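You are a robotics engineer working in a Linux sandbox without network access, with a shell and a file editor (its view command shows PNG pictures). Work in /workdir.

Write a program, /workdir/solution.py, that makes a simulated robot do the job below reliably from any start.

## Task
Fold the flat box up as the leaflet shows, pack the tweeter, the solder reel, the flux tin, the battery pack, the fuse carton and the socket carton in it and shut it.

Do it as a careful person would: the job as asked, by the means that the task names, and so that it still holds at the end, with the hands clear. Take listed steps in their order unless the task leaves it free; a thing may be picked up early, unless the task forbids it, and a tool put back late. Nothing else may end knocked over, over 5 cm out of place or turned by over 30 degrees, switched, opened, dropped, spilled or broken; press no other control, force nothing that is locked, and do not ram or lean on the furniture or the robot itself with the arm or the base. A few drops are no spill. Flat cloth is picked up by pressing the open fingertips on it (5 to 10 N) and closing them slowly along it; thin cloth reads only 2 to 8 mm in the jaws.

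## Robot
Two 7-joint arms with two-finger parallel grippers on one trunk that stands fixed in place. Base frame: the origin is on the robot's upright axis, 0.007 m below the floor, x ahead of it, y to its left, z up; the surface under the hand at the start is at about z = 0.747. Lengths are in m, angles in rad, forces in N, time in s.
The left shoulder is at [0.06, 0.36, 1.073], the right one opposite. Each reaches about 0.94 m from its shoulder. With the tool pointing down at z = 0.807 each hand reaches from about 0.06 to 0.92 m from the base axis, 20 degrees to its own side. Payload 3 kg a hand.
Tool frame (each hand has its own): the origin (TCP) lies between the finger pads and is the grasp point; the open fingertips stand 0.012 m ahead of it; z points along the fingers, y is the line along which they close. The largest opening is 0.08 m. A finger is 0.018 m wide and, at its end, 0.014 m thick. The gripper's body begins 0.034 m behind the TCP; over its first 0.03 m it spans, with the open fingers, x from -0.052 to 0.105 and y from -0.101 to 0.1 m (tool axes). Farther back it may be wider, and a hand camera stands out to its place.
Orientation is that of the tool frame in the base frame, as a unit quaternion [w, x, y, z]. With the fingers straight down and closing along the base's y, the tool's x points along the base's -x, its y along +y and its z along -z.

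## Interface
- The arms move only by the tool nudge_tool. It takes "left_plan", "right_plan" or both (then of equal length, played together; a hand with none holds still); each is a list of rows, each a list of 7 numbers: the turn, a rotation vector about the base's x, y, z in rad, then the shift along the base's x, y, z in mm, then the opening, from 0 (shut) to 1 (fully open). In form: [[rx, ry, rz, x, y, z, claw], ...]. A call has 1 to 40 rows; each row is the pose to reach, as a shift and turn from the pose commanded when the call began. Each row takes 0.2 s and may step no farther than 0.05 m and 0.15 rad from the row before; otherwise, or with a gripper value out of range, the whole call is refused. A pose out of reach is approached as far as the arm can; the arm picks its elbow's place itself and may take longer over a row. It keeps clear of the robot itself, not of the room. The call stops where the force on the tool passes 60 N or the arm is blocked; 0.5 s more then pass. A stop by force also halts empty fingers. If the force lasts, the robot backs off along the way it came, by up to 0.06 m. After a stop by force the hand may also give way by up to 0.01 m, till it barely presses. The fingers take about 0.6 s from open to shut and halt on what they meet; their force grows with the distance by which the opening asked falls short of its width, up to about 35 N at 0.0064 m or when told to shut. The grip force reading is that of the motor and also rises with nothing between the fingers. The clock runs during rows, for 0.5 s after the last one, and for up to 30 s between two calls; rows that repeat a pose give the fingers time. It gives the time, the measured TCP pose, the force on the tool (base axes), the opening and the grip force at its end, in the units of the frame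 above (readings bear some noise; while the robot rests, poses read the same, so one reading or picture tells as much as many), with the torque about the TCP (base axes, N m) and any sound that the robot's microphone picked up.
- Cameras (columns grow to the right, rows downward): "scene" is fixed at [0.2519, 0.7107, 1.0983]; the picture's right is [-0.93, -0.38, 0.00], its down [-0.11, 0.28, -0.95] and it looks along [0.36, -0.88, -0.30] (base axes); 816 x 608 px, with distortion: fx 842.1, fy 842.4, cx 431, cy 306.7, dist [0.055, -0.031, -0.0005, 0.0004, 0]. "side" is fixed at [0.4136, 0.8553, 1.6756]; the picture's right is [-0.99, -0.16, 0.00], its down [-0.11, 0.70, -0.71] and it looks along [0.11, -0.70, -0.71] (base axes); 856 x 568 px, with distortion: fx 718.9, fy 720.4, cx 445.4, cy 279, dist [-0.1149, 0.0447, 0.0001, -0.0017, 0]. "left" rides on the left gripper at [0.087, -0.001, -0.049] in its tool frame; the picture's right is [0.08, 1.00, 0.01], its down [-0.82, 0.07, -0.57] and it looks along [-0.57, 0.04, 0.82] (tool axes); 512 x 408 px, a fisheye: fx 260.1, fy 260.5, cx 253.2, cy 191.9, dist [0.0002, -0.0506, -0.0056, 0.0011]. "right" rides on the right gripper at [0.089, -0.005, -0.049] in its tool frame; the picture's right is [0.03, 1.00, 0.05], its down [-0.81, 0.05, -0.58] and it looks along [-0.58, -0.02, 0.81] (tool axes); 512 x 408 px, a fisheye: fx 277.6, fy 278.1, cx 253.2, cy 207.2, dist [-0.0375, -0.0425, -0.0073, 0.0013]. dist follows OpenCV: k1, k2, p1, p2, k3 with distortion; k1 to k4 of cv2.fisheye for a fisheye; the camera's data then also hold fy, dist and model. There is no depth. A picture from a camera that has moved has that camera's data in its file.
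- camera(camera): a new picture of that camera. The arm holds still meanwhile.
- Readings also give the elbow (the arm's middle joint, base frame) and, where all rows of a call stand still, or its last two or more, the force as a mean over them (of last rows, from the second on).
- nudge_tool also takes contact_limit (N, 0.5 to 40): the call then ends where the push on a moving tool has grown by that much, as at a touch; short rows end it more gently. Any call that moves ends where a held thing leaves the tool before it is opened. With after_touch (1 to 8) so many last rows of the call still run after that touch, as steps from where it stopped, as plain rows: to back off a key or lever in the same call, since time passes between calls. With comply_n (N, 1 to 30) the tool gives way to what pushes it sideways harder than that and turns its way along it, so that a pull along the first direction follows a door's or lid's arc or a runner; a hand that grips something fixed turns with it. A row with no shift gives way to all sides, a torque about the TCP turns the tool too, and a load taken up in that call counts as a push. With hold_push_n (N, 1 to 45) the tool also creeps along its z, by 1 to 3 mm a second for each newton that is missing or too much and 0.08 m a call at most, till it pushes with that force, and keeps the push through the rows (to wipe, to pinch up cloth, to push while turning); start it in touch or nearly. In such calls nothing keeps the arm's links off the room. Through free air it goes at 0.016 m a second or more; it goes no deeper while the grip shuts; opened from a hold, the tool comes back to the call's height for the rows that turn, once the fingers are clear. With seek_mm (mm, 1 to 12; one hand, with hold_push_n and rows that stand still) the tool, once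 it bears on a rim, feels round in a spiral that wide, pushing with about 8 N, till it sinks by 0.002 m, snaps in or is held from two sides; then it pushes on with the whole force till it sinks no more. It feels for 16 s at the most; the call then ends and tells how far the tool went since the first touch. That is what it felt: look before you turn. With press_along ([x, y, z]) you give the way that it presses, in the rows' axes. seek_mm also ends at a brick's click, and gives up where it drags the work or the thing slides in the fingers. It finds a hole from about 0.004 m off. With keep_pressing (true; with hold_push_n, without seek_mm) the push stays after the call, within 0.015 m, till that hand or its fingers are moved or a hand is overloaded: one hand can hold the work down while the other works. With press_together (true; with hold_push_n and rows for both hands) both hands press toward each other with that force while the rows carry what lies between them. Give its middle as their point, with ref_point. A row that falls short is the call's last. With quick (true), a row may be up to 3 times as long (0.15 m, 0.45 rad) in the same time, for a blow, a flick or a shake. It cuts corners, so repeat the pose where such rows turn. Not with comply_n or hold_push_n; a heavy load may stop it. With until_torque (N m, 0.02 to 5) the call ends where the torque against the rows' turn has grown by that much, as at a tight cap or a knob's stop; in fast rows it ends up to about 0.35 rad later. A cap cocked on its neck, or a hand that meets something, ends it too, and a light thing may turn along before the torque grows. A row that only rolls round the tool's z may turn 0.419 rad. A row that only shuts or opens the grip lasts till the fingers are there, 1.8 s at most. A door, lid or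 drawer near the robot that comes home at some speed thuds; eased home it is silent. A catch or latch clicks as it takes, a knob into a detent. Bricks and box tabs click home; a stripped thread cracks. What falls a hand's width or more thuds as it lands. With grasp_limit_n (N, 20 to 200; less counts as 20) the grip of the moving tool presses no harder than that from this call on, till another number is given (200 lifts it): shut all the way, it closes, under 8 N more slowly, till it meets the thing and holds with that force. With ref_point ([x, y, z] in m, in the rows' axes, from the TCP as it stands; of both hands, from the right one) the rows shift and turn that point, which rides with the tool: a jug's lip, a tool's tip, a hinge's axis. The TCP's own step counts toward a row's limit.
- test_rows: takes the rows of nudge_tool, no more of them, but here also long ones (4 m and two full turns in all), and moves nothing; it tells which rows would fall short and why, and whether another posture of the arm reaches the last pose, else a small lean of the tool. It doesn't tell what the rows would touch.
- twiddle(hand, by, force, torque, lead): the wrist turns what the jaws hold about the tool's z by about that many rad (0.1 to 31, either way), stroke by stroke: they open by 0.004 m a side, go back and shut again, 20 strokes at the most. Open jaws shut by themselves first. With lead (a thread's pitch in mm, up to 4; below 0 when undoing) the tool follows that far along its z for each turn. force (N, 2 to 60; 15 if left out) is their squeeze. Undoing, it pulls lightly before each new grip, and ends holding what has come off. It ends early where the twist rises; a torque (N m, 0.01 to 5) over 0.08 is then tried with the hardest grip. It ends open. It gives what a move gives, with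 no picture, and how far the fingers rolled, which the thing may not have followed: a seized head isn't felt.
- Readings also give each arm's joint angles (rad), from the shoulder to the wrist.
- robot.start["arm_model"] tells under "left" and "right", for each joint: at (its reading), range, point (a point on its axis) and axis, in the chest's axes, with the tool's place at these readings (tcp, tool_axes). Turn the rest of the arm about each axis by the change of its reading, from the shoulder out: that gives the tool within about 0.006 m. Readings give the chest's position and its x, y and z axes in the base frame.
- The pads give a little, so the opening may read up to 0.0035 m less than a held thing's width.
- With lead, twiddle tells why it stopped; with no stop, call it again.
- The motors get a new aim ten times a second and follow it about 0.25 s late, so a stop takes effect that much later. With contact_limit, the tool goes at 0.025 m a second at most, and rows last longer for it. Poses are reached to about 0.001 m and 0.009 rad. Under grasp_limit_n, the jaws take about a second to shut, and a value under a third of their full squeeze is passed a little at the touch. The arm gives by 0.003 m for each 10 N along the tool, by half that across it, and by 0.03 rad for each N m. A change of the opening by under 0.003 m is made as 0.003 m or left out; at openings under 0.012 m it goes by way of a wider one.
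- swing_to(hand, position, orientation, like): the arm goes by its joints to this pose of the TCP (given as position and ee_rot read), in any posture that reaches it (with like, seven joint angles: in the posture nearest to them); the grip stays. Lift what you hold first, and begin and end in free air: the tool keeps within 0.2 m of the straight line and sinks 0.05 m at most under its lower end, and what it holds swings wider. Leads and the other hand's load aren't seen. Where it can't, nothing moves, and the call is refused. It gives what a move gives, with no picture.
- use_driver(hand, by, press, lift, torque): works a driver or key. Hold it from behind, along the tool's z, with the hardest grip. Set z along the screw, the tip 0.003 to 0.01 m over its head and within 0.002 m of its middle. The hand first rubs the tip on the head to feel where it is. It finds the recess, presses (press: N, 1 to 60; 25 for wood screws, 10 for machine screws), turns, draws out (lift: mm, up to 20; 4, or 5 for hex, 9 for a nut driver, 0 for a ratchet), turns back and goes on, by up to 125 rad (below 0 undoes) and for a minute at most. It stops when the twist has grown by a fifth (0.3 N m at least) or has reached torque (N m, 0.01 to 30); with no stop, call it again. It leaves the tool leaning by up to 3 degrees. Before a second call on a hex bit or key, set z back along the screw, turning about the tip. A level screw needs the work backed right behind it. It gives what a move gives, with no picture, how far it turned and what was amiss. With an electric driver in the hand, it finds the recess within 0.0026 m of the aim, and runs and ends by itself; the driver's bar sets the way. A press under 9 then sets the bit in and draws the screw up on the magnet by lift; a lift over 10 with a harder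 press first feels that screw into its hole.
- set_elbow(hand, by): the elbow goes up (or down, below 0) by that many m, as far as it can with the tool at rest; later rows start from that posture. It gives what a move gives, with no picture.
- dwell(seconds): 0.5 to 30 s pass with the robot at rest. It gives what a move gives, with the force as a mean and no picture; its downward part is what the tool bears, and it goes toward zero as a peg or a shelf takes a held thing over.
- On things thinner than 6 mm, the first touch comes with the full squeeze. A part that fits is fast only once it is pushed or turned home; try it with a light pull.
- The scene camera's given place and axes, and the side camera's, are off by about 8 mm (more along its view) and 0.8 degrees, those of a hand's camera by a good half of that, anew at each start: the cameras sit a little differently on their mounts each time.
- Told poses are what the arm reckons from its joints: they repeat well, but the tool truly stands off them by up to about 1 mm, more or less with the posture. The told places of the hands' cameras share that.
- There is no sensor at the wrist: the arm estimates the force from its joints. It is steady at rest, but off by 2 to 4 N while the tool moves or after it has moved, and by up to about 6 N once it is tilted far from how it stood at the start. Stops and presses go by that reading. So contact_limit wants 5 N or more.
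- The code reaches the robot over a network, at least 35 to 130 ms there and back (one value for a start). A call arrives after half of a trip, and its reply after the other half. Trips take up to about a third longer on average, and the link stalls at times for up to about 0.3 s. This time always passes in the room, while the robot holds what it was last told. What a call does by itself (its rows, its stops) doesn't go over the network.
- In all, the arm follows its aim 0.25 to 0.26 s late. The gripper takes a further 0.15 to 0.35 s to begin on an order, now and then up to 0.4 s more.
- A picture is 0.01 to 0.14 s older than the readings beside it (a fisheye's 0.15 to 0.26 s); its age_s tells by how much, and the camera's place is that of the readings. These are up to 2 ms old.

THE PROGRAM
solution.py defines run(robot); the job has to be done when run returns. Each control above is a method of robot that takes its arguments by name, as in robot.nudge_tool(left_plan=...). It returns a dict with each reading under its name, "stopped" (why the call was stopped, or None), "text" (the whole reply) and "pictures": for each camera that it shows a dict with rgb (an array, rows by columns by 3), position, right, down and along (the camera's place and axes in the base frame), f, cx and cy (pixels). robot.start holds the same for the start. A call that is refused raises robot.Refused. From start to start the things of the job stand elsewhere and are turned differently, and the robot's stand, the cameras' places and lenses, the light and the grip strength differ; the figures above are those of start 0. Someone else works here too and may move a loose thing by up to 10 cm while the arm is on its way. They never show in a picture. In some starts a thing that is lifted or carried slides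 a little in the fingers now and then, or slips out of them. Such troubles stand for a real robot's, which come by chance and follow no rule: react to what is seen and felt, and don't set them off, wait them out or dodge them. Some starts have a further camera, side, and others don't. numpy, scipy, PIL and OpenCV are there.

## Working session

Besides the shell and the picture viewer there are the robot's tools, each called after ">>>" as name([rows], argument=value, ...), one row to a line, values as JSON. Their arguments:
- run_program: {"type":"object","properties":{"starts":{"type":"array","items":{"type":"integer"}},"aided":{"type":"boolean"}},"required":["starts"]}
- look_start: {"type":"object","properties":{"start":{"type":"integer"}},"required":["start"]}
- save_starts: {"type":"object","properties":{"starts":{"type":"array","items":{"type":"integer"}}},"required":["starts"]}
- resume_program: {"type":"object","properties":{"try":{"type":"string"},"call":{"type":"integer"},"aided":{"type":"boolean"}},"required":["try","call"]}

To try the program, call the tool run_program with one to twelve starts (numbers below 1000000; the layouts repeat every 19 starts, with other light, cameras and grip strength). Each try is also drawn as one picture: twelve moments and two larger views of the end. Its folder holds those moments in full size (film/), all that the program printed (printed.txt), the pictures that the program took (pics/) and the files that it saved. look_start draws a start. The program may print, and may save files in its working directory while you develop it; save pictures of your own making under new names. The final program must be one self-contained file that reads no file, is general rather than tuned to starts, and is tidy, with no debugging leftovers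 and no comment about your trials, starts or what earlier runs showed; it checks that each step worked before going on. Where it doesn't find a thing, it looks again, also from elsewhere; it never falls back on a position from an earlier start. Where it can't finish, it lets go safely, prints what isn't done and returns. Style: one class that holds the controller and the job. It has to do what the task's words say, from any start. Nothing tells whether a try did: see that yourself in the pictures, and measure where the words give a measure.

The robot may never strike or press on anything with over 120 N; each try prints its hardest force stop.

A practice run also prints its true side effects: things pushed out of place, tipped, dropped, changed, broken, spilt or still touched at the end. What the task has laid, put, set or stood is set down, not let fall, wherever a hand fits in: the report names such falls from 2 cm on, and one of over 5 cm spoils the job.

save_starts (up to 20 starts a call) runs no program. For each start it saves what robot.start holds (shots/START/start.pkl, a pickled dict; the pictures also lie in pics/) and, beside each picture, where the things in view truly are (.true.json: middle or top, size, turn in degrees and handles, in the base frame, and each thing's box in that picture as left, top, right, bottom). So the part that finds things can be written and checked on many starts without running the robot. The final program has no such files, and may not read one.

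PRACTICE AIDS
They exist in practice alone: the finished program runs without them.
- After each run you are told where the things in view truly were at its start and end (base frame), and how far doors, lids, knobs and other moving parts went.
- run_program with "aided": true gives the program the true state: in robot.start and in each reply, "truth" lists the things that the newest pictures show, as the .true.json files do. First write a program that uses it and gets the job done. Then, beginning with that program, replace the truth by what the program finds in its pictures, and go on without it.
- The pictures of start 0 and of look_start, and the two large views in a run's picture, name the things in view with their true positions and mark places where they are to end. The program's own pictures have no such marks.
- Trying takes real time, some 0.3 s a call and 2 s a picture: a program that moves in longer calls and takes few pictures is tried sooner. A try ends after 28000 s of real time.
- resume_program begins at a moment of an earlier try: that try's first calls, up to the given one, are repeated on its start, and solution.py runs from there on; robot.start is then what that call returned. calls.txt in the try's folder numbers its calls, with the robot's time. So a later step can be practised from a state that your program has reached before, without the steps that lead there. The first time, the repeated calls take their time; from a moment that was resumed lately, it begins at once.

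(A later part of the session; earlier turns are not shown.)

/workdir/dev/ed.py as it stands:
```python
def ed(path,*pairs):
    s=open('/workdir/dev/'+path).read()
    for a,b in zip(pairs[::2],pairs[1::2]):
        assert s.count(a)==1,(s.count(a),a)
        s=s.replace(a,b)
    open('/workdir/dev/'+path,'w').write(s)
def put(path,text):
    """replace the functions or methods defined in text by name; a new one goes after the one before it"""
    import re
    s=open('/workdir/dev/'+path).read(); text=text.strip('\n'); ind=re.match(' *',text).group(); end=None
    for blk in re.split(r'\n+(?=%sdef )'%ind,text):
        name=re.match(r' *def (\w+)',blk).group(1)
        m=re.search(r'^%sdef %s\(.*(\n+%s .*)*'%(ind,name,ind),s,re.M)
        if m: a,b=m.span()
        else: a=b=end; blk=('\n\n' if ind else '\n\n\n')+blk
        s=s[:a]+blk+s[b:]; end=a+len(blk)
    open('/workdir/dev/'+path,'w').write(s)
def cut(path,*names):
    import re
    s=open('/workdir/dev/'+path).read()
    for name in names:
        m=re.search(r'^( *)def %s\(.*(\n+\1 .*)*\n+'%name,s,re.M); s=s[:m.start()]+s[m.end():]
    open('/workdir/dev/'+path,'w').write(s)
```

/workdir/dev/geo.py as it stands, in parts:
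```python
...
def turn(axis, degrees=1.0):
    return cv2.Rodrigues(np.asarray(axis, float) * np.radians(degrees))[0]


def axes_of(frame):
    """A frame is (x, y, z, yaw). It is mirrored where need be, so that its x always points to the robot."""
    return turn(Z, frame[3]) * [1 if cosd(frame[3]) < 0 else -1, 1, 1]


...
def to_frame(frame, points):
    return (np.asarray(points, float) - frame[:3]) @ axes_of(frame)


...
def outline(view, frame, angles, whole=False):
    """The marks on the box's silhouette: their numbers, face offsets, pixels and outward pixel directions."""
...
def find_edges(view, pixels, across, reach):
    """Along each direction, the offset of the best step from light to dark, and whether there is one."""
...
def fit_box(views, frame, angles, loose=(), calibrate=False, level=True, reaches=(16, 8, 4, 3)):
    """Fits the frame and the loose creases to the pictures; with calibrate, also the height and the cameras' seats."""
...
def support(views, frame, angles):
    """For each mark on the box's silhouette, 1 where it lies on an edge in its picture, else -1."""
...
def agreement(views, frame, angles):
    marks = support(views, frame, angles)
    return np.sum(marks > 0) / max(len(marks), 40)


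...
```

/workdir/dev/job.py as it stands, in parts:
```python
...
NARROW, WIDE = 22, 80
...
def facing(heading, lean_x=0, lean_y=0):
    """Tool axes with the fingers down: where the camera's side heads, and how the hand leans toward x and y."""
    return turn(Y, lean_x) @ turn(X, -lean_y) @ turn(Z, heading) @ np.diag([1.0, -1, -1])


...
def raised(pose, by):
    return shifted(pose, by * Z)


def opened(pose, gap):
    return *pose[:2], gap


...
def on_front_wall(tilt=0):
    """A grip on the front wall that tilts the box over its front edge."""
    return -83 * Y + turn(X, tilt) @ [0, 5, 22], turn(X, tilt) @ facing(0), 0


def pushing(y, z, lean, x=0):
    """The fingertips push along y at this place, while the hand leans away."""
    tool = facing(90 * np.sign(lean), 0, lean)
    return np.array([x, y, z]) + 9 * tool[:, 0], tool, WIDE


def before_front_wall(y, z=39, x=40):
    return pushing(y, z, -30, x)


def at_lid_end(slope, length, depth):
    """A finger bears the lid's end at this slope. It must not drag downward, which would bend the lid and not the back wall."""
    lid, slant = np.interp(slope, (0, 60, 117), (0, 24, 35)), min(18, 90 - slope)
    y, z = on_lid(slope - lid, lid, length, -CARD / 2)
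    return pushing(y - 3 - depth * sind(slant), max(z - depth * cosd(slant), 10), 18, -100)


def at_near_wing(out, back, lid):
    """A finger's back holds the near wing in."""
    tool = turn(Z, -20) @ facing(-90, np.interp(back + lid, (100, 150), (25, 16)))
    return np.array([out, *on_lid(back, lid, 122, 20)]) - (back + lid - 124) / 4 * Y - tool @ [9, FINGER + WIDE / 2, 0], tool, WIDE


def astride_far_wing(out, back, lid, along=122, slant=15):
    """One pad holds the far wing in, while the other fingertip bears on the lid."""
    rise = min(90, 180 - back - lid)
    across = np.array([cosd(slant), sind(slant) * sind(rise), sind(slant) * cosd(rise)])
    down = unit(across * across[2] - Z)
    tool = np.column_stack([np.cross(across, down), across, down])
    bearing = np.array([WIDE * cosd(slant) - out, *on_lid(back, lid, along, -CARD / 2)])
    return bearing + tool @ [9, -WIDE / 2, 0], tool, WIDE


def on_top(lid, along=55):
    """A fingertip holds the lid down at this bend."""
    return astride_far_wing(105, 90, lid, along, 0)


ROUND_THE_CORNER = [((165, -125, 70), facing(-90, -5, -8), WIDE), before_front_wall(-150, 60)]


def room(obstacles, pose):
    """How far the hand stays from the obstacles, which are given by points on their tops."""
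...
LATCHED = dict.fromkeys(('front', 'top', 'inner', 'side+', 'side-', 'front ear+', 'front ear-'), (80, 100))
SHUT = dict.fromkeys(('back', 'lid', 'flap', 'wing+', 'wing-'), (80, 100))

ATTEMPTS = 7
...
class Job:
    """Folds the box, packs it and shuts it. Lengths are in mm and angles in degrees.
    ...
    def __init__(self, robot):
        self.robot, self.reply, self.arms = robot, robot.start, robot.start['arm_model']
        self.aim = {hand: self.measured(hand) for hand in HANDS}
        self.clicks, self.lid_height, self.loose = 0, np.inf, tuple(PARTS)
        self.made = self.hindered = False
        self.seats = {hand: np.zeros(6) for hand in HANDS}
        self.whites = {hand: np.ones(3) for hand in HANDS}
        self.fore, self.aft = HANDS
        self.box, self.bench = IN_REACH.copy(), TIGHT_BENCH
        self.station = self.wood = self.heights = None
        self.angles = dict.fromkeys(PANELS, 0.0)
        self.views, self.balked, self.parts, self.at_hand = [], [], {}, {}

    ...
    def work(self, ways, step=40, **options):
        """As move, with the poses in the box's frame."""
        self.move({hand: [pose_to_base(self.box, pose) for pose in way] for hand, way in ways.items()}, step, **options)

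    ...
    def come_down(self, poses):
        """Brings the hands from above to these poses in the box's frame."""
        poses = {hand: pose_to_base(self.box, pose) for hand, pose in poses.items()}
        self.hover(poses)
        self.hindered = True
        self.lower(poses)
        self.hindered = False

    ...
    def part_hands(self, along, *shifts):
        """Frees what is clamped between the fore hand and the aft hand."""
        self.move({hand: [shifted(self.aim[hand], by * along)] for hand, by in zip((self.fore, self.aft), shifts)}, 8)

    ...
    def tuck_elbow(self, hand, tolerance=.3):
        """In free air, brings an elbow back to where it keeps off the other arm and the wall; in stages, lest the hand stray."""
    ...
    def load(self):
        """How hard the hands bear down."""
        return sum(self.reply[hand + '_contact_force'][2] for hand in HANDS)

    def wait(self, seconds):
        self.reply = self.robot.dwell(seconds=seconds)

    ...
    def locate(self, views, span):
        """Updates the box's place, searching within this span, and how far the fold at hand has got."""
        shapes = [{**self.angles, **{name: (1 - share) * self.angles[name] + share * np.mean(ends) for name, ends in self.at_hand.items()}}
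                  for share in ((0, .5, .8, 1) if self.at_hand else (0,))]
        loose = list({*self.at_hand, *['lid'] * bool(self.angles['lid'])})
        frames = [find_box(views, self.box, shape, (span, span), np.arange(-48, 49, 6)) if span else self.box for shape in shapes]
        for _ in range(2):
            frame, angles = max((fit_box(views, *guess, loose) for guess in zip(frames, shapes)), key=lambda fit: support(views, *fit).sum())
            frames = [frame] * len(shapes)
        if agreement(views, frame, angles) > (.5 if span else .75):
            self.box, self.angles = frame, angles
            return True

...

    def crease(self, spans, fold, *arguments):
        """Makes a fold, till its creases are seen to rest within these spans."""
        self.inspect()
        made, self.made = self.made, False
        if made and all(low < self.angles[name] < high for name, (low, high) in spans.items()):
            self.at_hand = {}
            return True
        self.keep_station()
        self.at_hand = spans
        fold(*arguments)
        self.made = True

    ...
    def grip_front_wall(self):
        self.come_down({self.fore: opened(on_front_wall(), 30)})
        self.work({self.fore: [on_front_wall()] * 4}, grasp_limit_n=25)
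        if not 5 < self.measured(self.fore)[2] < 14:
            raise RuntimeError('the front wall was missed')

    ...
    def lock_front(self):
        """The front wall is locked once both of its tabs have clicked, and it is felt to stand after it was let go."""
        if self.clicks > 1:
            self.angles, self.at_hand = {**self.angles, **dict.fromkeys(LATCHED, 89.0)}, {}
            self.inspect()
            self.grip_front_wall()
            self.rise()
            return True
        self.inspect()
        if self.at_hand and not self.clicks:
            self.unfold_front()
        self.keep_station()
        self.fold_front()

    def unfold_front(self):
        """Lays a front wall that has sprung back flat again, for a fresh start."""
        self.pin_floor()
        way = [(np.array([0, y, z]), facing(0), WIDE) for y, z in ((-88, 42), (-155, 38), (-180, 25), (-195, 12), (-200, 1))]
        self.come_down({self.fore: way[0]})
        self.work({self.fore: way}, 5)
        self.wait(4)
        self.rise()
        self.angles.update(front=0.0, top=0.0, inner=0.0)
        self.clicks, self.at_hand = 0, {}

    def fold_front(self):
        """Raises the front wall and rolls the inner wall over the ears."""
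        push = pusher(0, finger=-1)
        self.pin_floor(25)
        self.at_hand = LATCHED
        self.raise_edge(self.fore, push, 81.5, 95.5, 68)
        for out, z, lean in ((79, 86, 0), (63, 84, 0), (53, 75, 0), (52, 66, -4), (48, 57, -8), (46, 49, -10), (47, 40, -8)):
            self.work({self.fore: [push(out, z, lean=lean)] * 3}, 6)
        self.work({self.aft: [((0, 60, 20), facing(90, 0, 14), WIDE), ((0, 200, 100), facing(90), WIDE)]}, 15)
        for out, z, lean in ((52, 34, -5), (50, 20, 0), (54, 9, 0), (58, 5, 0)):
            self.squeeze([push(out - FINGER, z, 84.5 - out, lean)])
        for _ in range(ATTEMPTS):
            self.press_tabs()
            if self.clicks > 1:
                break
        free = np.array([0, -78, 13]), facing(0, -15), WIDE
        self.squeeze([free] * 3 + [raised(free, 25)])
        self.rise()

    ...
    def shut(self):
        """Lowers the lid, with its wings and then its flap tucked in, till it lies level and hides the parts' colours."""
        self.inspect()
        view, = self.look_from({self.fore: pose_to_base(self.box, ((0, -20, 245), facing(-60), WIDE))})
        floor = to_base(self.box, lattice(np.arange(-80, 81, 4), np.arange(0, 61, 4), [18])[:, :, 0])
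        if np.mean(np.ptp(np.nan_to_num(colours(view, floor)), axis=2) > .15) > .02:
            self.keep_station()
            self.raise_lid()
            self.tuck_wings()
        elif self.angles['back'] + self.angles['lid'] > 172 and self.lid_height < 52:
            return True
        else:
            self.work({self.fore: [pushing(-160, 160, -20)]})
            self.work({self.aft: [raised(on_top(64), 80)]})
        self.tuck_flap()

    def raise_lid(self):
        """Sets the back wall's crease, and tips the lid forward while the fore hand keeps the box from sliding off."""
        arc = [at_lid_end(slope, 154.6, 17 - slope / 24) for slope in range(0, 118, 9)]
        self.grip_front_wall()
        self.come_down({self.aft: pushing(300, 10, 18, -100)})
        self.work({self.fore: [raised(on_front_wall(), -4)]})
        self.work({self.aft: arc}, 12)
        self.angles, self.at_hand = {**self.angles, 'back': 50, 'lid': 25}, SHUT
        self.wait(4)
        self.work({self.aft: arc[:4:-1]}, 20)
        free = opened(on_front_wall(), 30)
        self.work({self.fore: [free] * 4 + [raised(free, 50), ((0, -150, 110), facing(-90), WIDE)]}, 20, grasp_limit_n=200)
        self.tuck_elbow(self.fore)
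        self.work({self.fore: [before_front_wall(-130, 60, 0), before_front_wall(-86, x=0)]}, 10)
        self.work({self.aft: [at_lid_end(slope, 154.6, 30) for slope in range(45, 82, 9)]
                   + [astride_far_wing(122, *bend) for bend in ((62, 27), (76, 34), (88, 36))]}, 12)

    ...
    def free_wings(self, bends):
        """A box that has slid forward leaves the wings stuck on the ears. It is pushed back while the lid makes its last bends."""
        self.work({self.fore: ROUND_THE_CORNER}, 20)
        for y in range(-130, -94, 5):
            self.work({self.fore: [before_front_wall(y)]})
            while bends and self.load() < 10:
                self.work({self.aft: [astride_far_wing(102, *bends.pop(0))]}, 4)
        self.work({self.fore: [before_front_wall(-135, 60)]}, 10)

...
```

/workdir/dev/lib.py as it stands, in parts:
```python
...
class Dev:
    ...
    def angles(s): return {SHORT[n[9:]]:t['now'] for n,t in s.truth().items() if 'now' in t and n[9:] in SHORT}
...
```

```bash
cd /workdir/dev; cat > H <<'EOF'
#!/bin/bash
# H run n : log from the start of the shutting
a=$(grep "#16" ../runs/$1/rep.txt | cut -d' ' -f1); ./F $1 $((a+${3:-0})) $((a+$2)) | sed 's/raise_lid/rl/; s/tuck_wings/tw/; s/tuck_flap/tf/; s/grip_front_wall/gfw/' | cut -c1-150
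EOF
chmod +x H; for s in 84 62 25; do echo == $s; ./H 134_start$s 32 5; done
```

```text
== 84
1396 hover:260 l[0 -78 95] f[-1 -2 0] g30 b[1 1 1]
1400 gfw:724 l[0 -78 22] f[-1 -1 2] g10 b[1 1 1]
1401 hover:260 r[-100 308 95] f[2 -1 2] b[1 1 1]
1404 rl:923 l[-1 -77 22] f[1 -2 11] g10 b[0 2 1]
1405 rl:924 l[-1 -77 22] f[-1 -2 10] g10 r[-100 30 171] f[4 2 0] b[0 2 1] li=26 ba=90
1406 rl:926 l[-1 -77 22] f[-1 -3 10] g10 b[0 2 1]
1407 rl:927 l[-1 -77 22] f[0 -3 11] g10 r[-100 234 114] f[2 4 2] b[0 2 1] li=11 ba=34
1408 rl:929 l[0 -150 110] f[-1 1 1] b[1 0 1]
1410 rl:931 l[0 -93 35] f[-1 -2 3] b[1 0 1]
1411 rl:932 r[-85 16 143] f[0 0 0] b[2 -2 1] li=32 ba=90
1412 tw:938 l[178 -10 118] f[-1 -1 0] b[28 -73 1] y20 li=18 ba=71
1413 tw:942 l[135 -10 118] f[1 -1 1] r[-48 16 143] f[0 0 -1] b[70 -98 1] y41 ba=65
1414 tw:942 l[136 -24 109] f[-1 -1 1] r[-48 4 134] f[1 1 -1] b[87 -119 1] y44 fl=98 ba=60
1415 tw:942 l[136 -29 104] f[-1 0 0] r[-48 -1 129] f[0 -1 0] b[101 -133 1] y47 t1 li=15 ba=56
1416 tw:942 l[135 -33 101] f[-1 -1 0] r[-49 -4 125] f[2 -1 -1] b[108 -144 0] y47 t3 fl=93 ba=52
1417 tw:942 l[136 -36 96] f[-1 -2 1] r[-48 -7 121] f[2 -2 0] b[119 -158 -13] y53 t21 li=9 ba=38
1418 tw:942 l[136 -40 92] f[-1 0 1] r[-47 -11 116] f[1 -1 0] b[119 -158 -13] y53 t21
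1419 tw:942 l[136 -43 88] f[0 -1 1] r[-48 -14 112] f[2 0 -1] b[119 -158 -13] y53 t21
1420 tw:942 l[136 -46 82] f[0 -1 1] r[-48 -17 107] f[3 -1 -1] b[119 -158 -13] y53 t21
== 62
1714 hover:260 l[0 -78 94] f[2 0 2] g30 b[1 1 1]
1718 gfw:724 l[0 -78 22] f[2 0 0] g10 b[1 1 1]
1719 hover:260 r[-56 254 212] f[0 0 -2] b[2 1 1]
1720 hover:260 r[-67 268 182] f[-1 -2 -2] b[2 1 1]
1721 hover:260 r[-78 281 153] f[0 0 -2] b[2 1 1]
1722 hover:260 r[-88 295 124] f[-1 -1 -1] b[1 1 1]
1724 hover:260 r[-100 307 96] f[1 -1 -1] b[2 0 1]
1727 rl:923 l[-1 -77 22] f[3 0 10] g10 b[1 1 1]
1728 rl:924 l[-1 -78 22] f[2 0 10] g10 r[-100 213 133] f[0 0 -4] b[1 1 1]
1729 rl:924 l[-1 -78 22] f[2 0 10] g10 r[-99 30 171] f[0 2 -1] b[0 1 1] li=26 ba=90
1730 rl:926 l[-1 -78 22] f[2 0 10] g10 b[0 1 1]
1731 rl:927 l[-1 -78 22] f[2 -1 10] g10 r[-99 163 165] f[3 -2 -2] b[0 1 1] li=13 ba=57
1732 rl:927 l[-1 -78 22] f[2 0 10] g10 r[-100 232 113] f[0 -1 -2] b[0 1 1]
1733 rl:929 l[0 -150 110] f[2 1 0] b[1 1 1] to=85 li=10 ba=42
1735 rl:931 l[0 -94 35] f[2 1 0] b[1 1 1]
1736 rl:932 r[-85 16 143] f[2 1 -1] b[7 -3 1] li=31 ba=90
1737 tw:938 l[178 -10 118] f[0 1 0] b[37 -90 1] y21 li=16 ba=65
1738 tw:942 l[135 -11 118] f[2 0 1] r[-48 16 143] f[-1 -1 -1] b[84 -124 1] y37 li=14 fl=93 ba=57
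1739 tw:942 l[135 -24 109] f[2 2 1] r[-48 4 134] f[2 1 -2] b[101 -148 1] y40 ba=51
1740 tw:942 l[135 -29 105] f[2 1 0] r[-48 -1 130] f[1 -1 -2] b[107 -156 1] y40 ba=50
== 25
1343 hover:260 l[0 -78 95] f[2 -2 0] g30 b[0 0 1]
1348 gfw:724 l[0 -79 22] f[0 -2 2] g10 b[0 0 1]
1349 hover:260 r[-67 268 182] f[-1 0 -1] b[0 0 1]
1350 hover:260 r[-100 309 94] f[-1 1 0] b[0 0 1]
1353 rl:923 l[0 -78 22] f[5 -3 12] g10 b[0 1 1]
1354 rl:924 l[-1 -78 22] f[5 -3 11] g10 r[-100 30 171] f[-2 1 1] b[0 1 1] li=25 ba=90
1355 rl:926 l[-1 -78 22] f[4 -3 11] g10 b[0 1 1]
1356 rl:927 l[-1 -78 22] f[5 -3 11] g10 r[-100 223 123] f[-2 1 0] b[0 1 1]
1357 rl:927 l[-1 -78 22] f[4 -3 11] g10 r[-100 233 112] f[-2 2 0] b[0 1 1]
1358 rl:929 l[0 -150 110] f[2 -2 0] b[0 0 1] li=10 ba=42
1360 rl:931 l[0 -94 35] f[1 -3 3] b[0 0 1]
1361 rl:932 r[-85 17 142] f[-1 1 1] b[0 -2 1] li=32 ba=90
1362 tw:938 l[178 -11 118] f[2 -3 0] b[6 -41 1] y11 li=20 ba=83
1363 tw:942 l[135 -12 119] f[6 -3 2] g79 r[-50 17 144] f[-6 4 0] g79 b[15 -60 1] y22 ba=78 w+=74
1364 tw:942 l[136 -26 111] f[7 -5 0] g79 r[-50 5 139] f[-3 6 8] b[10 -64 1] y22 li=32 ba=72 fl=99
1365 tw:942 l[137 -31 106] f[7 -7 2] g79 r[-51 1 135] f[-4 7 9] b[8 -68 1] y22 li=40 ba=67 fl=103 w+=70
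1366 tw:942 l[136 -34 101] f[5 -5 2] r[-50 -3 129] f[-4 6 7] b[5 -71 1] y22 li=52 ba=60 fl=105 w+=53
1367 tw:942 l[136 -38 97] f[5 -7 0] r[-50 -5 125] f[-5 9 7] b[3 -73 1] y22 li=59 ba=56 fl=103
1368 tw:942 l[136 -42 93] f[4 -5 2] r[-50 -9 119] f[-4 6 5] b[4 -77 1] y26 li=67 ba=50 fl=100
1369 tw:942 l[137 -44 89] f[6 -4 3] r[-50 -13 115] f[-6 4 5] g79 b[7 -79 1] y30 li=73 ba=48
```

```bash
cd /workdir/dev; grep -A5 "^def at_near_wing" job_ctx15.py; grep -A42 "def tuck_wings" job_ctx15.py; cat ex3.py; cat G; ./H 132_start62 32 17 | cut -c1-130
```

```text
def at_near_wing(out, back, lid):
    """A finger's back holds the near wing in."""
    tool = turn(Z, -20) @ facing(-90, np.interp(back + lid, (100, 150), (25, 16)))
    return np.array([out, *on_lid(back, lid, 122, 20)]) - (back + lid - 95) / 4 * Y - tool @ [9, FINGER + WIDE / 2, 0], tool, WIDE


    def tuck_wings(self):
        """Stands the lid up and swings it forward with both wings held in, till they lie between the side walls."""
        def both(*bends):
            return {self.fore: [at_near_wing(85, *bend) for bend in bends], self.aft: [astride_far_wing(85, *bend) for bend in bends]}

        arc = [at_lid_end(slope, 154.6, 17 - slope / 24) for slope in range(0, 118, 9)]
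        self.grip_front_wall()
        self.come_down({self.aft: pushing(300, 10, 18, -100)})
        self.work({self.fore: [raised(on_front_wall(), -4)]})
        self.work({self.aft: arc}, 12)
        self.angles, self.at_hand = {**self.angles, 'back': 50, 'lid': 25}, SHUT
        self.wait(4)
        self.work({self.aft: arc[:4:-1]}, 20)
        self.work({self.aft: [at_lid_end(slope, 154.6, 30) for slope in range(45, 82, 9)] + [astride_far_wing(122, 62, 27)]}, 12)
        free = opened(on_front_wall(), 30)
        self.work({self.fore: [free] * 4 + [raised(free, 50), ((0, -150, 110), facing(-90), WIDE)]}, 20, grasp_limit_n=200)
        self.tuck_elbow(self.fore)
        self.work({self.fore: [((150, -100, 120), facing(-100, 15), WIDE), at_near_wing(128, 66, 29)],
                   self.aft: [astride_far_wing(122, 62, 27), astride_far_wing(122, 66, 29)]})
        bends = list(np.linspace((92, 41), (90, 64), 9))
        try:
            self.work(both((66, 29)), 4)
            self.work(both((76, 34), (92, 38)), 8)
            while bends and self.load() < 18:
                self.work(both(bends.pop(0)), 4)
        finally:
            self.part_hands(axes_of(self.box)[:, 0], 45, -17)
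        if bends:
            self.free_wings(bends)
        self.work({self.aft: [on_top(66, 122), on_top(79, 122)]}, 5, contact_limit=25)
        self.wait(4)
        self.work({self.aft: [on_top(62, 122), on_top(57)]}, 8)
        self.work({self.fore: [((140, -130, 90), facing(-90), WIDE)]}, 20)

    def free_wings(self, bends):
        """A box that has slid forward leaves the wings stuck on the ears. It is pushed back while the lid makes its last bends."""
        self.work({self.fore: [((165, -125, 70), facing(-90, -5, -8), WIDE), pushing(-150, 60, -30, 40)]}, 20)
        for y in range(-130, -94, 5):
            self.work({self.fore: [pushing(y, 39, -30, 40)]})
            while bends and self.load() < 10:
                self.work({self.aft: [astride_far_wing(102, *bends.pop(0))]}, 4)
        self.work({self.fore: [pushing(-135, 60, -30, 40)]}, 10)

exec(open('ex.py').read().split("W={")[0])
import re
for run in ('132_start62','132_start58','132_start74','113_start32','113_start33','113_start34','113_start35','113_start36','113_start37'):
    try: n=int([l for l in open(f'/workdir/runs/{run}/rep.txt') if '#16' in l][0].split()[0])
    except Exception: continue
    D=pickle.load(open(f'/workdir/runs/{run}/{n}.pkl','rb')); box=D['box']; F,B=D['fore'],D['aft']
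    if F=='left' and run[:3]=='113': continue
    m=[int(l.split()[0]) for l in open(f'/workdir/runs/{run}/log.txt') if 'tuck_wings' in l and re.search(r'\[ ?-?\d+ -1[45]\d 1[01]\d\]',l)][0]
    J={e[0]:e[2] for e in map(eval,open(f'/workdir/runs/{run}/joints.txt'))}; Q=dict(zip(HANDS,map(A,J[m]))); Q[F]=tuck(D,F,Q[F])
    P={F:(A([0,-150,110.]),facing(-90),80),B:astride_far_wing(122,62,27)}; out=[]; q4=0
    for h,w in [(F,before_front_wall(-130,60,0)),(F,before_front_wall(-86,x=0)),(B,astride_far_wing(122,88,36)),*[(F,w) for w in (*ROUND_THE_CORNER[::-1],at_near_wing(135,90,60),at_near_wing(128,88,36),at_near_wing(85,88,36))],(B,astride_far_wing(85,88,36))]:
        w=(A(w[0],float),*w[1:]); c=[]
        for s in np.linspace(0,1,6)[1:]:
            p=pose_to_base(box,blend(P[h],w,s)); Q[h],e=kin.ARM[h].line(Q[h],tcp_of(p)/1000,p[1]); c.append(1000*kin.clear(*Q.values())-1e3*(e>1e-3)); q4=max(q4,Q[h][3])
        P[h]=w; out.append(int(min(c)))
    print(run,box.round(),F,out,'q4 %.2f'%q4)
#!/bin/bash
# G run : compact log of the wing swing and flap
for d in /workdir/runs/$1*; do echo "== $(basename $d)"; grep -E "tuck_|part_hands|free_wings|rise" $d/log.txt | grep -v elbow | awk '/l\[ ?17[0-9] +[56][0-9]/{p=1} p' | head -${2:-32} | cut -d' ' -f3- | sed 's/tuck_[a-z]*:[0-9]*//; s/:[0-9]*//; s/ g[0-9]*//g; s/\[ /[/g; s/[lr]\[[^]]*\] f//g; s/-0\b/0/g; s/=//g' | tr '\n' '|'; echo; done
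2134 hover:255 r[-88 295 124] f[0 -1 -2] b[2 1 1]
2135 hover:255 r[-100 307 95] f[0 -1 -3] b[2 1 1]
2138 tw:916 l[0 -77 23] f[3 2 9] g10 b[2 1 1]
2139 tw:917 l[-1 -78 23] f[2 1 10] g10 r[-100 227 120] f[1 0 -4] b[1 0 1]
2140 tw:917 l[-1 -78 23] f[2 1 10] g10 r[-100 30 172] f[-1 1 -1] b[1 1 1] li=25 ba=91
2141 tw:919 l[-1 -78 23] f[2 1 10] g10 b[1 1 1]
2142 tw:920 l[-1 -77 23] f[2 0 10] g10 r[-100 164 164] f[1 -2 -1] b[1 1 1] li=13 ba=57
2143 tw:920 l[-1 -77 23] f[2 0 10] g10 r[-100 234 113] f[0 -1 0] b[1 1 1]
2144 tw:921 l[-1 -77 22] f[2 1 10] g10 r[-86 105 163] f[0 1 -3] b[1 1 1] li=14 ba=72
2145 tw:923 l[0 -149 111] f[2 0 -1] b[4 -13 1] y2 ba=67
2147 tw:925 l[177 62 140] f[2 -1 -1] r[-86 89 164] f[-1 1 -1] b[8 -35 1] y5 ba=65
2148 tw:929 l[137 62 140] f[11 -2 0] g79 r[-52 91 164] f[-11 2 -5] b[20 -49 1] y5 w-=73 ba=60 w+=120
```

```bash
cd /workdir/dev; python - <<'EOF'
from ed import *
ed('job.py',"- (back + lid - 124) / 4 * Y","- max(back + lid - 95, 0) / 4 * Y",
"    tool = np.column_stack([np.cross(across, down), across, down])","    tool = turn(X, min(back + lid - 90, 0)) @ np.column_stack([np.cross(across, down), across, down])",
"ROUND_THE_CORNER = [((165, -125, 70), facing(-90, -5, -8), WIDE), before_front_wall(-150, 60)]\n\n\n","",
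"{self.fore: ROUND_THE_CORNER}","{self.fore: [((165, -125, 70), facing(-90, -5, -8), WIDE), before_front_wall(-150, 60)]}",
"def before_front_wall(y, z=39, x=40):\n    return pushing(y, z, -30, x)","def before_front_wall(y, z=39):\n    return pushing(y, z, -30, 40)",
"self.raise_lid()","self.set_back()")
s=open('job.py').read().replace("def raise_lid(","def set_back("); open('job.py','w').write(s)
put('job.py','''
    def set_back(self):
        """Bends the back wall upright, so that the lid springs back only half way."""
        arc = [at_lid_end(slope, 154.6, 17 - slope / 24) for slope in range(0, 118, 9)]
        self.grip_front_wall()
        self.come_down({self.aft: pushing(300, 10, 18, -100)})
        self.work({self.fore: [raised(on_front_wall(), -4)]})
        self.work({self.aft: arc}, 12)
        self.angles, self.at_hand = {**self.angles, 'back': 50, 'lid': 25}, SHUT
        self.wait(4)
        self.work({self.aft: arc[:4:-1]}, 20)

    def tuck_wings(self):
        """Swings the lid down with both wings held in, till they lie between the side walls.

        They are clamped where the lid rests: a lid that is pushed without a hold on it shoves the box away.
        """
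        def both(*bends):
            return {self.fore: [at_near_wing(85, *bend) for bend in bends], self.aft: [astride_far_wing(85, *bend) for bend in bends]}

        rest, bends, free = (44, 12), list(np.linspace((92, 41), (90, 64), 9)), opened(on_front_wall(), 30)
        self.work({self.aft: [astride_far_wing(122, 38, 10, 135), astride_far_wing(122, *rest)]}, 12)
        self.work({self.fore: [free] * 4 + [raised(free, 50), ((0, -150, 110), facing(-90), WIDE)]}, 20, grasp_limit_n=200)
        self.tuck_elbow(self.fore)
        self.work({self.fore: [((150, -100, 120), facing(-100, 15), WIDE), at_near_wing(135, 66, 29), at_near_wing(128, *rest)]})
        try:
            self.work(both(rest), 4)
            self.work(both((55, 20), (66, 29), (76, 34), (92, 38)), 8)
            while bends and self.load() < 18:
                self.work(both(bends.pop(0)), 4)
        finally:
            self.part_hands(axes_of(self.box)[:, 0], 45, -17)
        if bends:
            self.free_wings(bends)
        self.work({self.aft: [on_top(66, 122), on_top(79, 122)]}, 5, contact_limit=25)
        self.wait(4)
        self.work({self.aft: [on_top(62, 122), on_top(57)]}, 8)
        self.work({self.fore: [((140, -130, 90), facing(-90), WIDE)]}, 20)
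''')
EOF
python - <<'EOF'
s=open('/workdir/dev/ex3.py').read()
a=s.index("for h,w in [(F,before"); b=s.index(":\n",a)
s=s[:a]+"for h,w in [(B,astride_far_wing(122,38,10,135)),(B,astride_far_wing(122,44,12)),(F,((150,-100,120),facing(-100,15),80)),(F,at_near_wing(135,66,29)),(F,at_near_wing(128,44,12)),(F,at_near_wing(85,44,12)),(B,astride_far_wing(85,44,12)),(F,at_near_wing(85,55,20)),(B,astride_far_wing(85,55,20)),(F,at_near_wing(85,66,29)),(B,astride_far_wing(85,66,29))]"+s[b:]
open('/workdir/dev/ex3.py','w').write(s)
EOF
python ex3.py; grep -H "#16" ../runs/134_*/rep.txt | cut -c1-50
```

```text
132_start62 [530.  29. 735. 180.] left [148, 259, 256, 183, 117, 81, 54, 61, 37, 43, 30] q4 2.84
132_start58 [562.  29. 749. 186.] left [133, 260, 256, 183, 117, 81, 53, 61, 37, 43, 30] q4 2.75
132_start74 [540.  29. 731. 176.] left [160, 261, 256, 182, 117, 81, 54, 61, 37, 44, 30] q4 2.80
113_start32 [561. -90. 731. 367.] right [148, 240, 248, 163, 108, 81, 54, 61, 37, 43, 30] q4 2.85
../runs/134_start20/rep.txt:1200 2044s #16 0.95 b[
../runs/134_start25/rep.txt:1337 2415s #16 0.85 b[
../runs/134_start32/rep.txt:1651 3168s #16 0.92 b[
../runs/134_start46/rep.txt:1789 3322s #16 0.91 b[
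../runs/134_start56/rep.txt:1972 3905s #16 0.89 b[
../runs/134_start62/rep.txt:1708 2981s #16 0.90 b[
../runs/134_start77/rep.txt:1222 2114s #16 0.88 b[
../runs/134_start78/rep.txt:1159 2088s #16 0.94 b[
../runs/134_start79/rep.txt:2203 4082s #16 0.85 b[
../runs/134_start80/rep.txt:1440 2687s #16 0.89 b[
../runs/134_start83/rep.txt:1289 2314s #16 0.91 b[
../runs/134_start84/rep.txt:1388 2695s #16 0.93 b[
```

```bash
cd /workdir/dev; tail -2 ../runs/134_start25/rep.txt | cut -c1-200; tail -1 ../runs/134_start46/rep.txt | cut -c1-200; cat > q.py <<'EOF'
import pickle,glob,sys,re,warnings; warnings.simplefilter('ignore')
from job import *
np.set_printoptions(precision=0,suppress=True)
for r in sys.argv[1:]:
    n0=int([l for l in open(f'../runs/{r}/rep.txt') if '#16' in l][0].split()[0]); print(r)
    for n in sorted(int(f.split('/')[-1][:-4]) for f in glob.glob(f'../runs/{r}/[0-9]*.pkl')):
        if n<=n0: continue
        D=pickle.load(open(f'../runs/{r}/{n}.pkl','rb')); b=D['T']['flat box']
        V=[{**v,'rgb':np.float32(v['rgb']),'grey':np.float32(v['rgb']).mean(2)} for v in D['views']]
        print(' ',n,to_frame(D['box'],np.array(b['centre'])*1000),round((b['yaw']-D['box'][3]+180)%360-180),'ag %.2f'%agreement(V,D['box'],D['angles']),' '.join(f"{k}={D['tangles'].get(k,0):.0f}/{D['angles'][k]:.0f}" for k in SHUT),'h %.0f'%D['lid_height'])
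EOF
python q.py 134_start25 134_start46 134_start56 134_start20 134_start62 134_start77 134_start78 134_start79 134_start80 134_start83 134_start32
```

```text
1337 2415s #16 0.85 b[ 0. -0. 1.] y0 
1467 2708s #17 0.00 b[ 0. -38. 1.] y-0 w-=-6/92 li=69/68 ba=20/107 w+=-6/90
1943 3666s #17 0.00 b[1. 1. 1.] y-1 w+=51/90 li=50/87 fl=104/99 ba=16/90
134_start25
  1342 [-0. -0.  1.] 0 ag 0.86 back=6/2 lid=4/9 flap=94/84 wing+=53/52 wing-=55/54 h inf
  1394 [-0.  1.  1.] 0 ag 0.77 back=52/57 lid=63/30 flap=93/84 wing+=41/33 wing-=43/47 h 49
  1400 [-0. -0.  1.] -1 ag 0.72 back=52/74 lid=63/77 flap=93/96 wing+=41/79 wing-=43/83 h 49
  1412 [ 1. -0.  1.] -1 ag 0.66 back=48/78 lid=61/77 flap=95/138 wing+=41/79 wing-=43/89 h 49
  1463 [  0. -38.   1.] 0 ag 0.66 back=20/107 lid=69/68 flap=95/98 wing+=-6/90 wing-=-6/92 h 46
  1467 [  0. -38.   1.] 0 ag 0.00 back=20/107 lid=69/68 flap=95/98 wing+=-6/90 wing-=-6/92 h 46
134_start46
  1796 [ 1. -0.  1.] 0 ag 0.92 back=6/2 lid=4/8 flap=94/95 wing+=60/58 wing-=57/56 h inf
  1864 [1. 2. 1.] 0 ag 0.76 back=6/94 lid=41/83 flap=104/97 wing+=51/90 wing-=57/90 h 58
  1869 [1. 1. 1.] 0 ag 0.73 back=6/94 lid=41/83 flap=104/104 wing+=51/90 wing-=57/90 h 58
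  1881 [  2. -80.   1.] 0 ag 0.52 back=7/88 lid=41/90 flap=104/90 wing+=51/90 wing-=57/91 h 58
  1892 [  0. -42.   1.] -1 ag 0.54 back=7/79 lid=41/98 flap=104/90 wing+=51/90 wing-=57/90 h 58
  1940 [1. 1. 1.] -1 ag 0.71 back=16/90 lid=50/87 flap=104/99 wing+=51/90 wing-=57/91 h 46
  1943 [1. 1. 1.] -1 ag 0.00 back=16/90 lid=50/87 flap=104/99 wing+=51/90 wing-=57/91 h 46
134_start56
  1978 [1. 1. 2.] 0 ag 0.87 back=6/2 lid=4/9 flap=94/82 wing+=50/50 wing-=55/55 h inf
  2045 [1. 2. 2.] 0 ag 0.75 back=4/93 lid=41/84 flap=104/97 wing+=43/82 wing-=55/83 h 59
  2050 [  1. -96.   2.] 0 ag 0.54 back=4/91 lid=41/87 flap=104/91 wing+=43/89 wing-=55/89 h 59
  2080 [1. 2. 2.] 0 ag 0.73 back=4/94 lid=41/84 flap=104/97 wing+=43/90 wing-=55/90 h 59
  2111 [  2. -97.   2.] 0 ag 0.54 back=4/104 lid=41/71 flap=104/101 wing+=43/92 wing-=55/92 h 59
  2124 [  2. -86.   2.] -1 ag 0.57 back=6/94 lid=41/83 flap=104/93 wing+=43/91 wing-=55/91 h 59
  2135 [  1. -41.   2.] 0 ag 0.52 back=7/80 lid=41/98 flap=104/90 wing+=43/91 wing-=55/90 h 59
  2150 [0. 2. 2.] -1 ag 0.00 back=6/84 lid=41/90 flap=104/104 wing+=43/91 wing-=55/94 h 59
134_start20
  1208 [-0.  1.  1.] 0 ag 0.95 back=6/-1 lid=4/13 flap=94/93 wing+=53/54 wing-=54/55 h inf
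  1265 [-44. -16.   1.] 57 ag 0.52 back=53/68 lid=62/64 flap=94/102 wing+=29/72 wing-=34/76 h 48
  1272 [  1. -18.   1.] -1 ag 0.72 back=53/95 lid=62/74 flap=94/103 wing+=29/81 wing-=34/86 h 48
  1287 [ 1. -0.  1.] 0 ag 0.71 back=48/73 lid=61/104 flap=95/90 wing+=29/90 wing-=34/90 h 48
  1343 [-2.  2.  1.] 0 ag 0.69 back=50/96 lid=62/77 flap=91/99 wing+=-6/90 wing-=-6/90 h 46
  1351 [ 1. -1.  1.] -1 ag 0.67 back=50/94 lid=62/83 flap=91/99 wing+=-6/90 wing-=-6/91 h 46
  1364 [ 1. -1.  1.] 0 ag 0.72 back=48/71 lid=60/106 flap=91/90 wing+=-6/90 wing-=-6/91 h 46
  1421 [-3.  1.  1.] 1 ag 0.60 back=52/96 lid=63/74 flap=86/98 wing+=-6/90 wing-=-6/90 h 46
  1429 [1. 1. 1.] 0 ag 0.65 back=52/101 lid=63/76 flap=86/102 wing+=-6/90 wing-=-6/91 h 46
  1442 [ 1. -1.  1.] -1 ag 0.72 back=48/69 lid=60/108 flap=90/90 wing+=-6/90 wing-=-6/91 h 46
  1498 [-4.  1.  1.] 0 ag 0.80 back=49/87 lid=61/86 flap=85/100 wing+=-6/90 wing-=-6/90 h 46
  1506 [ 1. -1.  1.] -1 ag 0.67 back=49/72 lid=61/101 flap=85/104 wing+=-6/90 wing-=-6/91 h 46
  1519 [ 2. -1.  1.] 0 ag 0.74 back=48/70 lid=59/107 flap=85/90 wing+=-6/90 wing-=-6/91 h 46
  1576 [ 0. -0.  1.] -1 ag 0.66 back=53/67 lid=63/62 flap=84/92 wing+=-6/90 wing-=-6/84 h 47
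  1584 [0. 0. 1.] 0 ag 0.80 back=52/68 lid=63/61 flap=84/103 wing+=-6/90 wing-=-6/85 h 47
  1596 [ 1. -1.  1.] 0 ag 0.68 back=48/72 lid=60/101 flap=90/93 wing+=-6/90 wing-=-6/90 h 47
  1651 [-2. -0.  1.] 0 ag 0.64 back=53/55 lid=63/29 flap=84/99 wing+=-6/92 wing-=-6/98 h 46
  1658 [1. 1. 1.] -1 ag 0.79 back=53/68 lid=63/61 flap=84/107 wing+=-6/91 wing-=-6/90 h 46
  1671 [ 1. -1.  1.] 0 ag 0.67 back=48/72 lid=61/102 flap=95/90 wing+=-6/90 wing-=-6/91 h 46
  1722 [ 4. 81.  1.] -7 ag 0.00 back=52/50 lid=63/25 flap=92/90 wing+=-6/90 wing-=-6/91 h 46
134_start62
  1713 [1. 1. 1.] 0 ag 0.89 back=6/3 lid=4/7 flap=94/77 wing+=51/50 wing-=53/53 h inf
  1910 [173.  25.   1.] 97 ag 0.50 back=12/76 lid=7/50 flap=89/86 wing+=45/70 wing-=51/69 h 46
  1927 [185.  37.   1.] 89 ag 0.00 back=12/76 lid=7/50 flap=89/86 wing+=45/70 wing-=52/69 h 46
134_start77
  1228 [ 0. -0.  2.] 0 ag 0.88 back=7/1 lid=5/13 flap=96/94 wing+=54/54 wing-=56/56 h inf
  1286 [-0.  0.  2.] 0 ag 0.98 back=91/89 lid=90/88 flap=96/99 wing+=87/82 wing-=88/83 h 47
  1289 [-0.  0.  2.] 0 ag 0.00 back=91/89 lid=90/88 flap=96/99 wing+=87/82 wing-=88/83 h 47
134_start78
  1166 [1. 1. 1.] 0 ag 0.93 back=6/3 lid=4/8 flap=94/91 wing+=61/60 wing-=56/55 h inf
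  1214 [1. 2. 1.] 1 ag 0.99 back=88/86 lid=92/94 flap=94/90 wing+=87/90 wing-=88/90 h 46
  1217 [1. 2. 1.] 1 ag 0.00 back=88/86 lid=92/94 flap=94/90 wing+=88/90 wing-=88/90 h 46
134_start79
  2210 [2. 0. 1.] 0 ag 0.84 back=6/2 lid=5/10 flap=95/88 wing+=55/55 wing-=54/54 h inf
  2263 [1. 1. 1.] 0 ag 0.95 back=90/86 lid=90/94 flap=95/90 wing+=87/90 wing-=87/90 h 48
  2266 [1. 1. 1.] 0 ag 0.00 back=90/86 lid=90/94 flap=95/90 wing+=87/90 wing-=87/90 h 48
134_start80
  1447 [2. 2. 1.] 0 ag 0.88 back=6/2 lid=4/9 flap=94/82 wing+=53/53 wing-=56/56 h inf
  1497 [2. 2. 1.] 0 ag 0.97 back=90/88 lid=90/89 flap=94/97 wing+=87/82 wing-=87/84 h 47
  1500 [2. 2. 1.] 0 ag 0.00 back=90/88 lid=90/89 flap=94/97 wing+=87/82 wing-=87/84 h 47
134_start83
  1296 [2. 2. 1.] 0 ag 0.92 back=7/3 lid=4/9 flap=95/89 wing+=53/53 wing-=54/54 h inf
  1350 [1. 2. 1.] 0 ag 0.97 back=90/88 lid=91/89 flap=95/98 wing+=88/82 wing-=88/83 h 47
  1352 [1. 2. 1.] 0 ag 0.00 back=90/88 lid=91/89 flap=95/98 wing+=88/82 wing-=88/83 h 47
134_start32
  1656 [1. 0. 1.] 0 ag 0.92 back=7/4 lid=7/11 flap=96/87 wing+=50/49 wing-=57/56 h inf
  1708 [1. 1. 1.] 1 ag 0.99 back=90/88 lid=91/89 flap=95/98 wing+=87/81 wing-=88/81 h 47
  1710 [1. 1. 1.] 1 ag 0.00 back=90/88 lid=91/89 flap=95/98 wing+=87/81 wing-=88/81 h 47
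```

```bash
cd /workdir/dev; python - <<'EOF'
from ed import *
ed('job.py',"SHUT = dict.fromkeys(('back', 'lid', 'flap', 'wing+', 'wing-'), (80, 100))\n",
'''# how the lid may be found once it has been raised
LID_STATES = [{'back': back, 'lid': lid, 'flap': 93, 'wing+': wing, 'wing-': wing}
              for back, lid, wing in ((8, 45, 50), (40, 12, 55), (50, 60, 45), (84, 72, 87), (90, 90, 87))]
''',
'''        shapes = [{**self.angles, **{name: (1 - share) * self.angles[name] + share * np.mean(ends) for name, ends in self.at_hand.items()}}
                  for share in ((0, .5, .8, 1) if self.at_hand else (0,))]
        loose = list({*self.at_hand, *['lid'] * bool(self.angles['lid'])})
''','''        shapes = [{**self.angles, **outcome} for outcome in [{}, *self.outcomes]]
        loose = sorted(set(['lid'] * bool(self.angles['lid'])).union(*self.outcomes))
''',
"self.views, self.balked, self.parts, self.at_hand = [], [], {}, {}","self.views, self.balked, self.outcomes, self.parts = [], [], [], {}",
"            self.at_hand = {}\n            return True","            self.outcomes = []\n            return True",
"        self.at_hand = spans\n","        self.expect(spans)\n",
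"self.angles, self.at_hand = {**self.angles, **dict.fromkeys(LATCHED, 89.0)}, {}","self.angles, self.outcomes = {**self.angles, **dict.fromkeys(LATCHED, 89.0)}, []",
"if self.at_hand and not self.clicks","if self.outcomes and not self.clicks",
"self.clicks, self.at_hand = 0, {}","self.clicks, self.outcomes = 0, []",
"self.at_hand = LATCHED","self.expect(LATCHED)",
"        self.angles, self.at_hand = {**self.angles, 'back': 50, 'lid': 25}, SHUT\n","",
"        self.work({self.aft: arc}, 12)\n        self.wait(4)\n        self.work({self.aft: arc[:4:-1]}, 20)","        self.outcomes = LID_STATES\n        self.work({self.aft: arc}, 12)\n        self.wait(4)\n        self.work({self.aft: arc[:4:-1]}, 20)",
"    def crease(self, spans, fold, *arguments):",'''    def expect(self, spans):
        """Notes the shapes that a fold toward these spans may leave."""
        self.outcomes = [{name: (1 - share) * self.angles[name] + share * np.mean(span) for name, span in spans.items()} for share in (.5, .8, 1)]

    def crease(self, spans, fold, *arguments):''')
EOF
grep -n at_hand job.py; cat > q2.py <<'EOF'
import pickle,glob,sys,re,warnings; warnings.simplefilter('ignore')
from job import *
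from multiprocessing import Pool
np.set_printoptions(precision=0,suppress=True)
def one(a):
        D=pickle.load(open(f'../runs/{a}.pkl','rb')); b=D['T']['flat box']
        V=[{**v,'rgb':np.float32(v['rgb']),'grey':np.float32(v['rgb']).mean(2)} for v in D['views']]
        j=Job.__new__(Job); j.__dict__.update(D); j.outcomes=LID_STATES; j.angles.update(back=2,lid=9); j.angles['wing+']=j.angles['wing-']=54
        j.box=np.r_[np.array(b['centre'][:2])*1000+[3,-6],D['box'][2],b['yaw']+1]
        ok=j.locate(V,0)
        return ' '.join(map(str,(a,ok,to_frame(j.box,np.array(b['centre'])*1000),round((b['yaw']-j.box[3]+180)%360-180),'ag %.2f'%agreement(V,j.box,j.angles),' '.join(f"{k}={D['tangles'].get(k,0):.0f}/{j.angles[k]:.0f}" for k in LID_STATES[0]))))
print('\n'.join(Pool(2).map(one,sys.argv[1:])))
EOF
ls ../runs/132_start56 | grep -E "^12[0-9][0-9].pkl" | tr '\n' ' '; python q2.py 134_start25/{1394,1412,1463} 134_start46/{1864,1940} 134_start56/2045 134_start20/{1272,1351} 134_start77/1286 134_start79/2263 132_start56/{1232,1251,1270}
```

```text
1232.pkl 1251.pkl 1270.pkl 1272.pkl 134_start25/1394 None [ 0. -7.  1.] -1 ag 0.18 back=52/2 lid=63/9 flap=93/84 wing+=41/54 wing-=43/54
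134_start25/1412 None [ 3. -6.  1.] -1 ag 0.26 back=48/2 lid=61/9 flap=95/138 wing+=41/54 wing-=43/54
134_start25/1463 None [ 4. -6.  1.] -1 ag 0.23 back=20/2 lid=69/9 flap=95/98 wing+=-6/54 wing-=-6/54
134_start46/1864 True [1. 2. 1.] 0 ag 0.92 back=6/6 lid=41/41 flap=104/107 wing+=51/54 wing-=57/58
134_start46/1940 None [ 4. -6.  1.] -1 ag 0.31 back=16/2 lid=50/9 flap=104/99 wing+=51/54 wing-=57/54
134_start56/2045 True [1. 2. 2.] 0 ag 0.93 back=4/4 lid=41/42 flap=104/86 wing+=43/43 wing-=55/56
134_start20/1272 True [2. 1. 1.] 0 ag 0.89 back=53/52 lid=62/63 flap=94/94 wing+=29/28 wing-=34/45
134_start20/1351 True [ 1. -1.  1.] 0 ag 0.82 back=50/50 lid=62/53 flap=91/93 wing+=-6/44 wing-=-6/14
134_start77/1286 True [-0. -0.  2.] 0 ag 0.98 back=91/89 lid=90/88 flap=96/102 wing+=87/86 wing-=88/87
134_start79/2263 True [1. 1. 1.] 0 ag 0.96 back=90/86 lid=90/94 flap=95/93 wing+=87/87 wing-=87/87
132_start56/1232 True [1. 1. 2.] 0 ag 0.93 back=84/83 lid=71/71 flap=94/95 wing+=87/100 wing-=87/86
132_start56/1251 True [0. 1. 2.] 0 ag 0.94 back=84/84 lid=72/72 flap=94/96 wing+=87/89 wing-=87/85
132_start56/1270 True [1. 2. 2.] -1 ag 0.96 back=88/84 lid=93/98 flap=94/93 wing+=88/87 wing-=88/87
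```

```bash
cd /workdir/dev; cat > q3.py <<'EOF'
import pickle,glob,sys,re,warnings; warnings.simplefilter('ignore')
from job import *
ims=[]
for a in sys.argv[1:]:
    D=pickle.load(open(f'../runs/{a}.pkl','rb')); b=D['T']['flat box']
    V=[{**v,'rgb':np.float32(v['rgb']),'grey':np.float32(v['rgb']).mean(2)} for v in D['views']]
    box=np.r_[np.array(b['centre'][:2])*1000,D['box'][2],b['yaw']]
    for s in LID_STATES+[D['tangles']]:
        f,an=fit_box(V,box,{**D['angles'],**s},list(LID_STATES[0])); print(round(an['back']),round(an['lid']),support(V,f,an).sum(),'%.2f'%agreement(V,f,an),end=' | ')
    print()
    for v in V:
        I=np.uint8(np.nan_to_num(v['rgb']))[...,::-1].copy(); k,_,px,ac=outline(v,f,an); ok=find_edges(v,px,ac,2)[1]
        for p,o in zip(px,ok): cv2.circle(I,tuple(np.int32(p)),1,(0,255,0) if o else (0,0,255),-1)
        ims.append(I)
cv2.imwrite('a.png',np.hstack(ims[:2]))
EOF
python q3.py 134_start25/1394 134_start46/1940
```

```text
17 40 -143 0.33 | 52 -9 14 0.52 | 50 54 122 0.68 | 95 53 67 0.57 | 98 84 67 0.57 | 50 65 149 0.69 | 
11 44 210 0.80 | 40 8 195 0.79 | 46 54 55 0.60 | 91 78 11 0.51 | 90 86 228 0.71 | 15 55 272 0.87 | 
```

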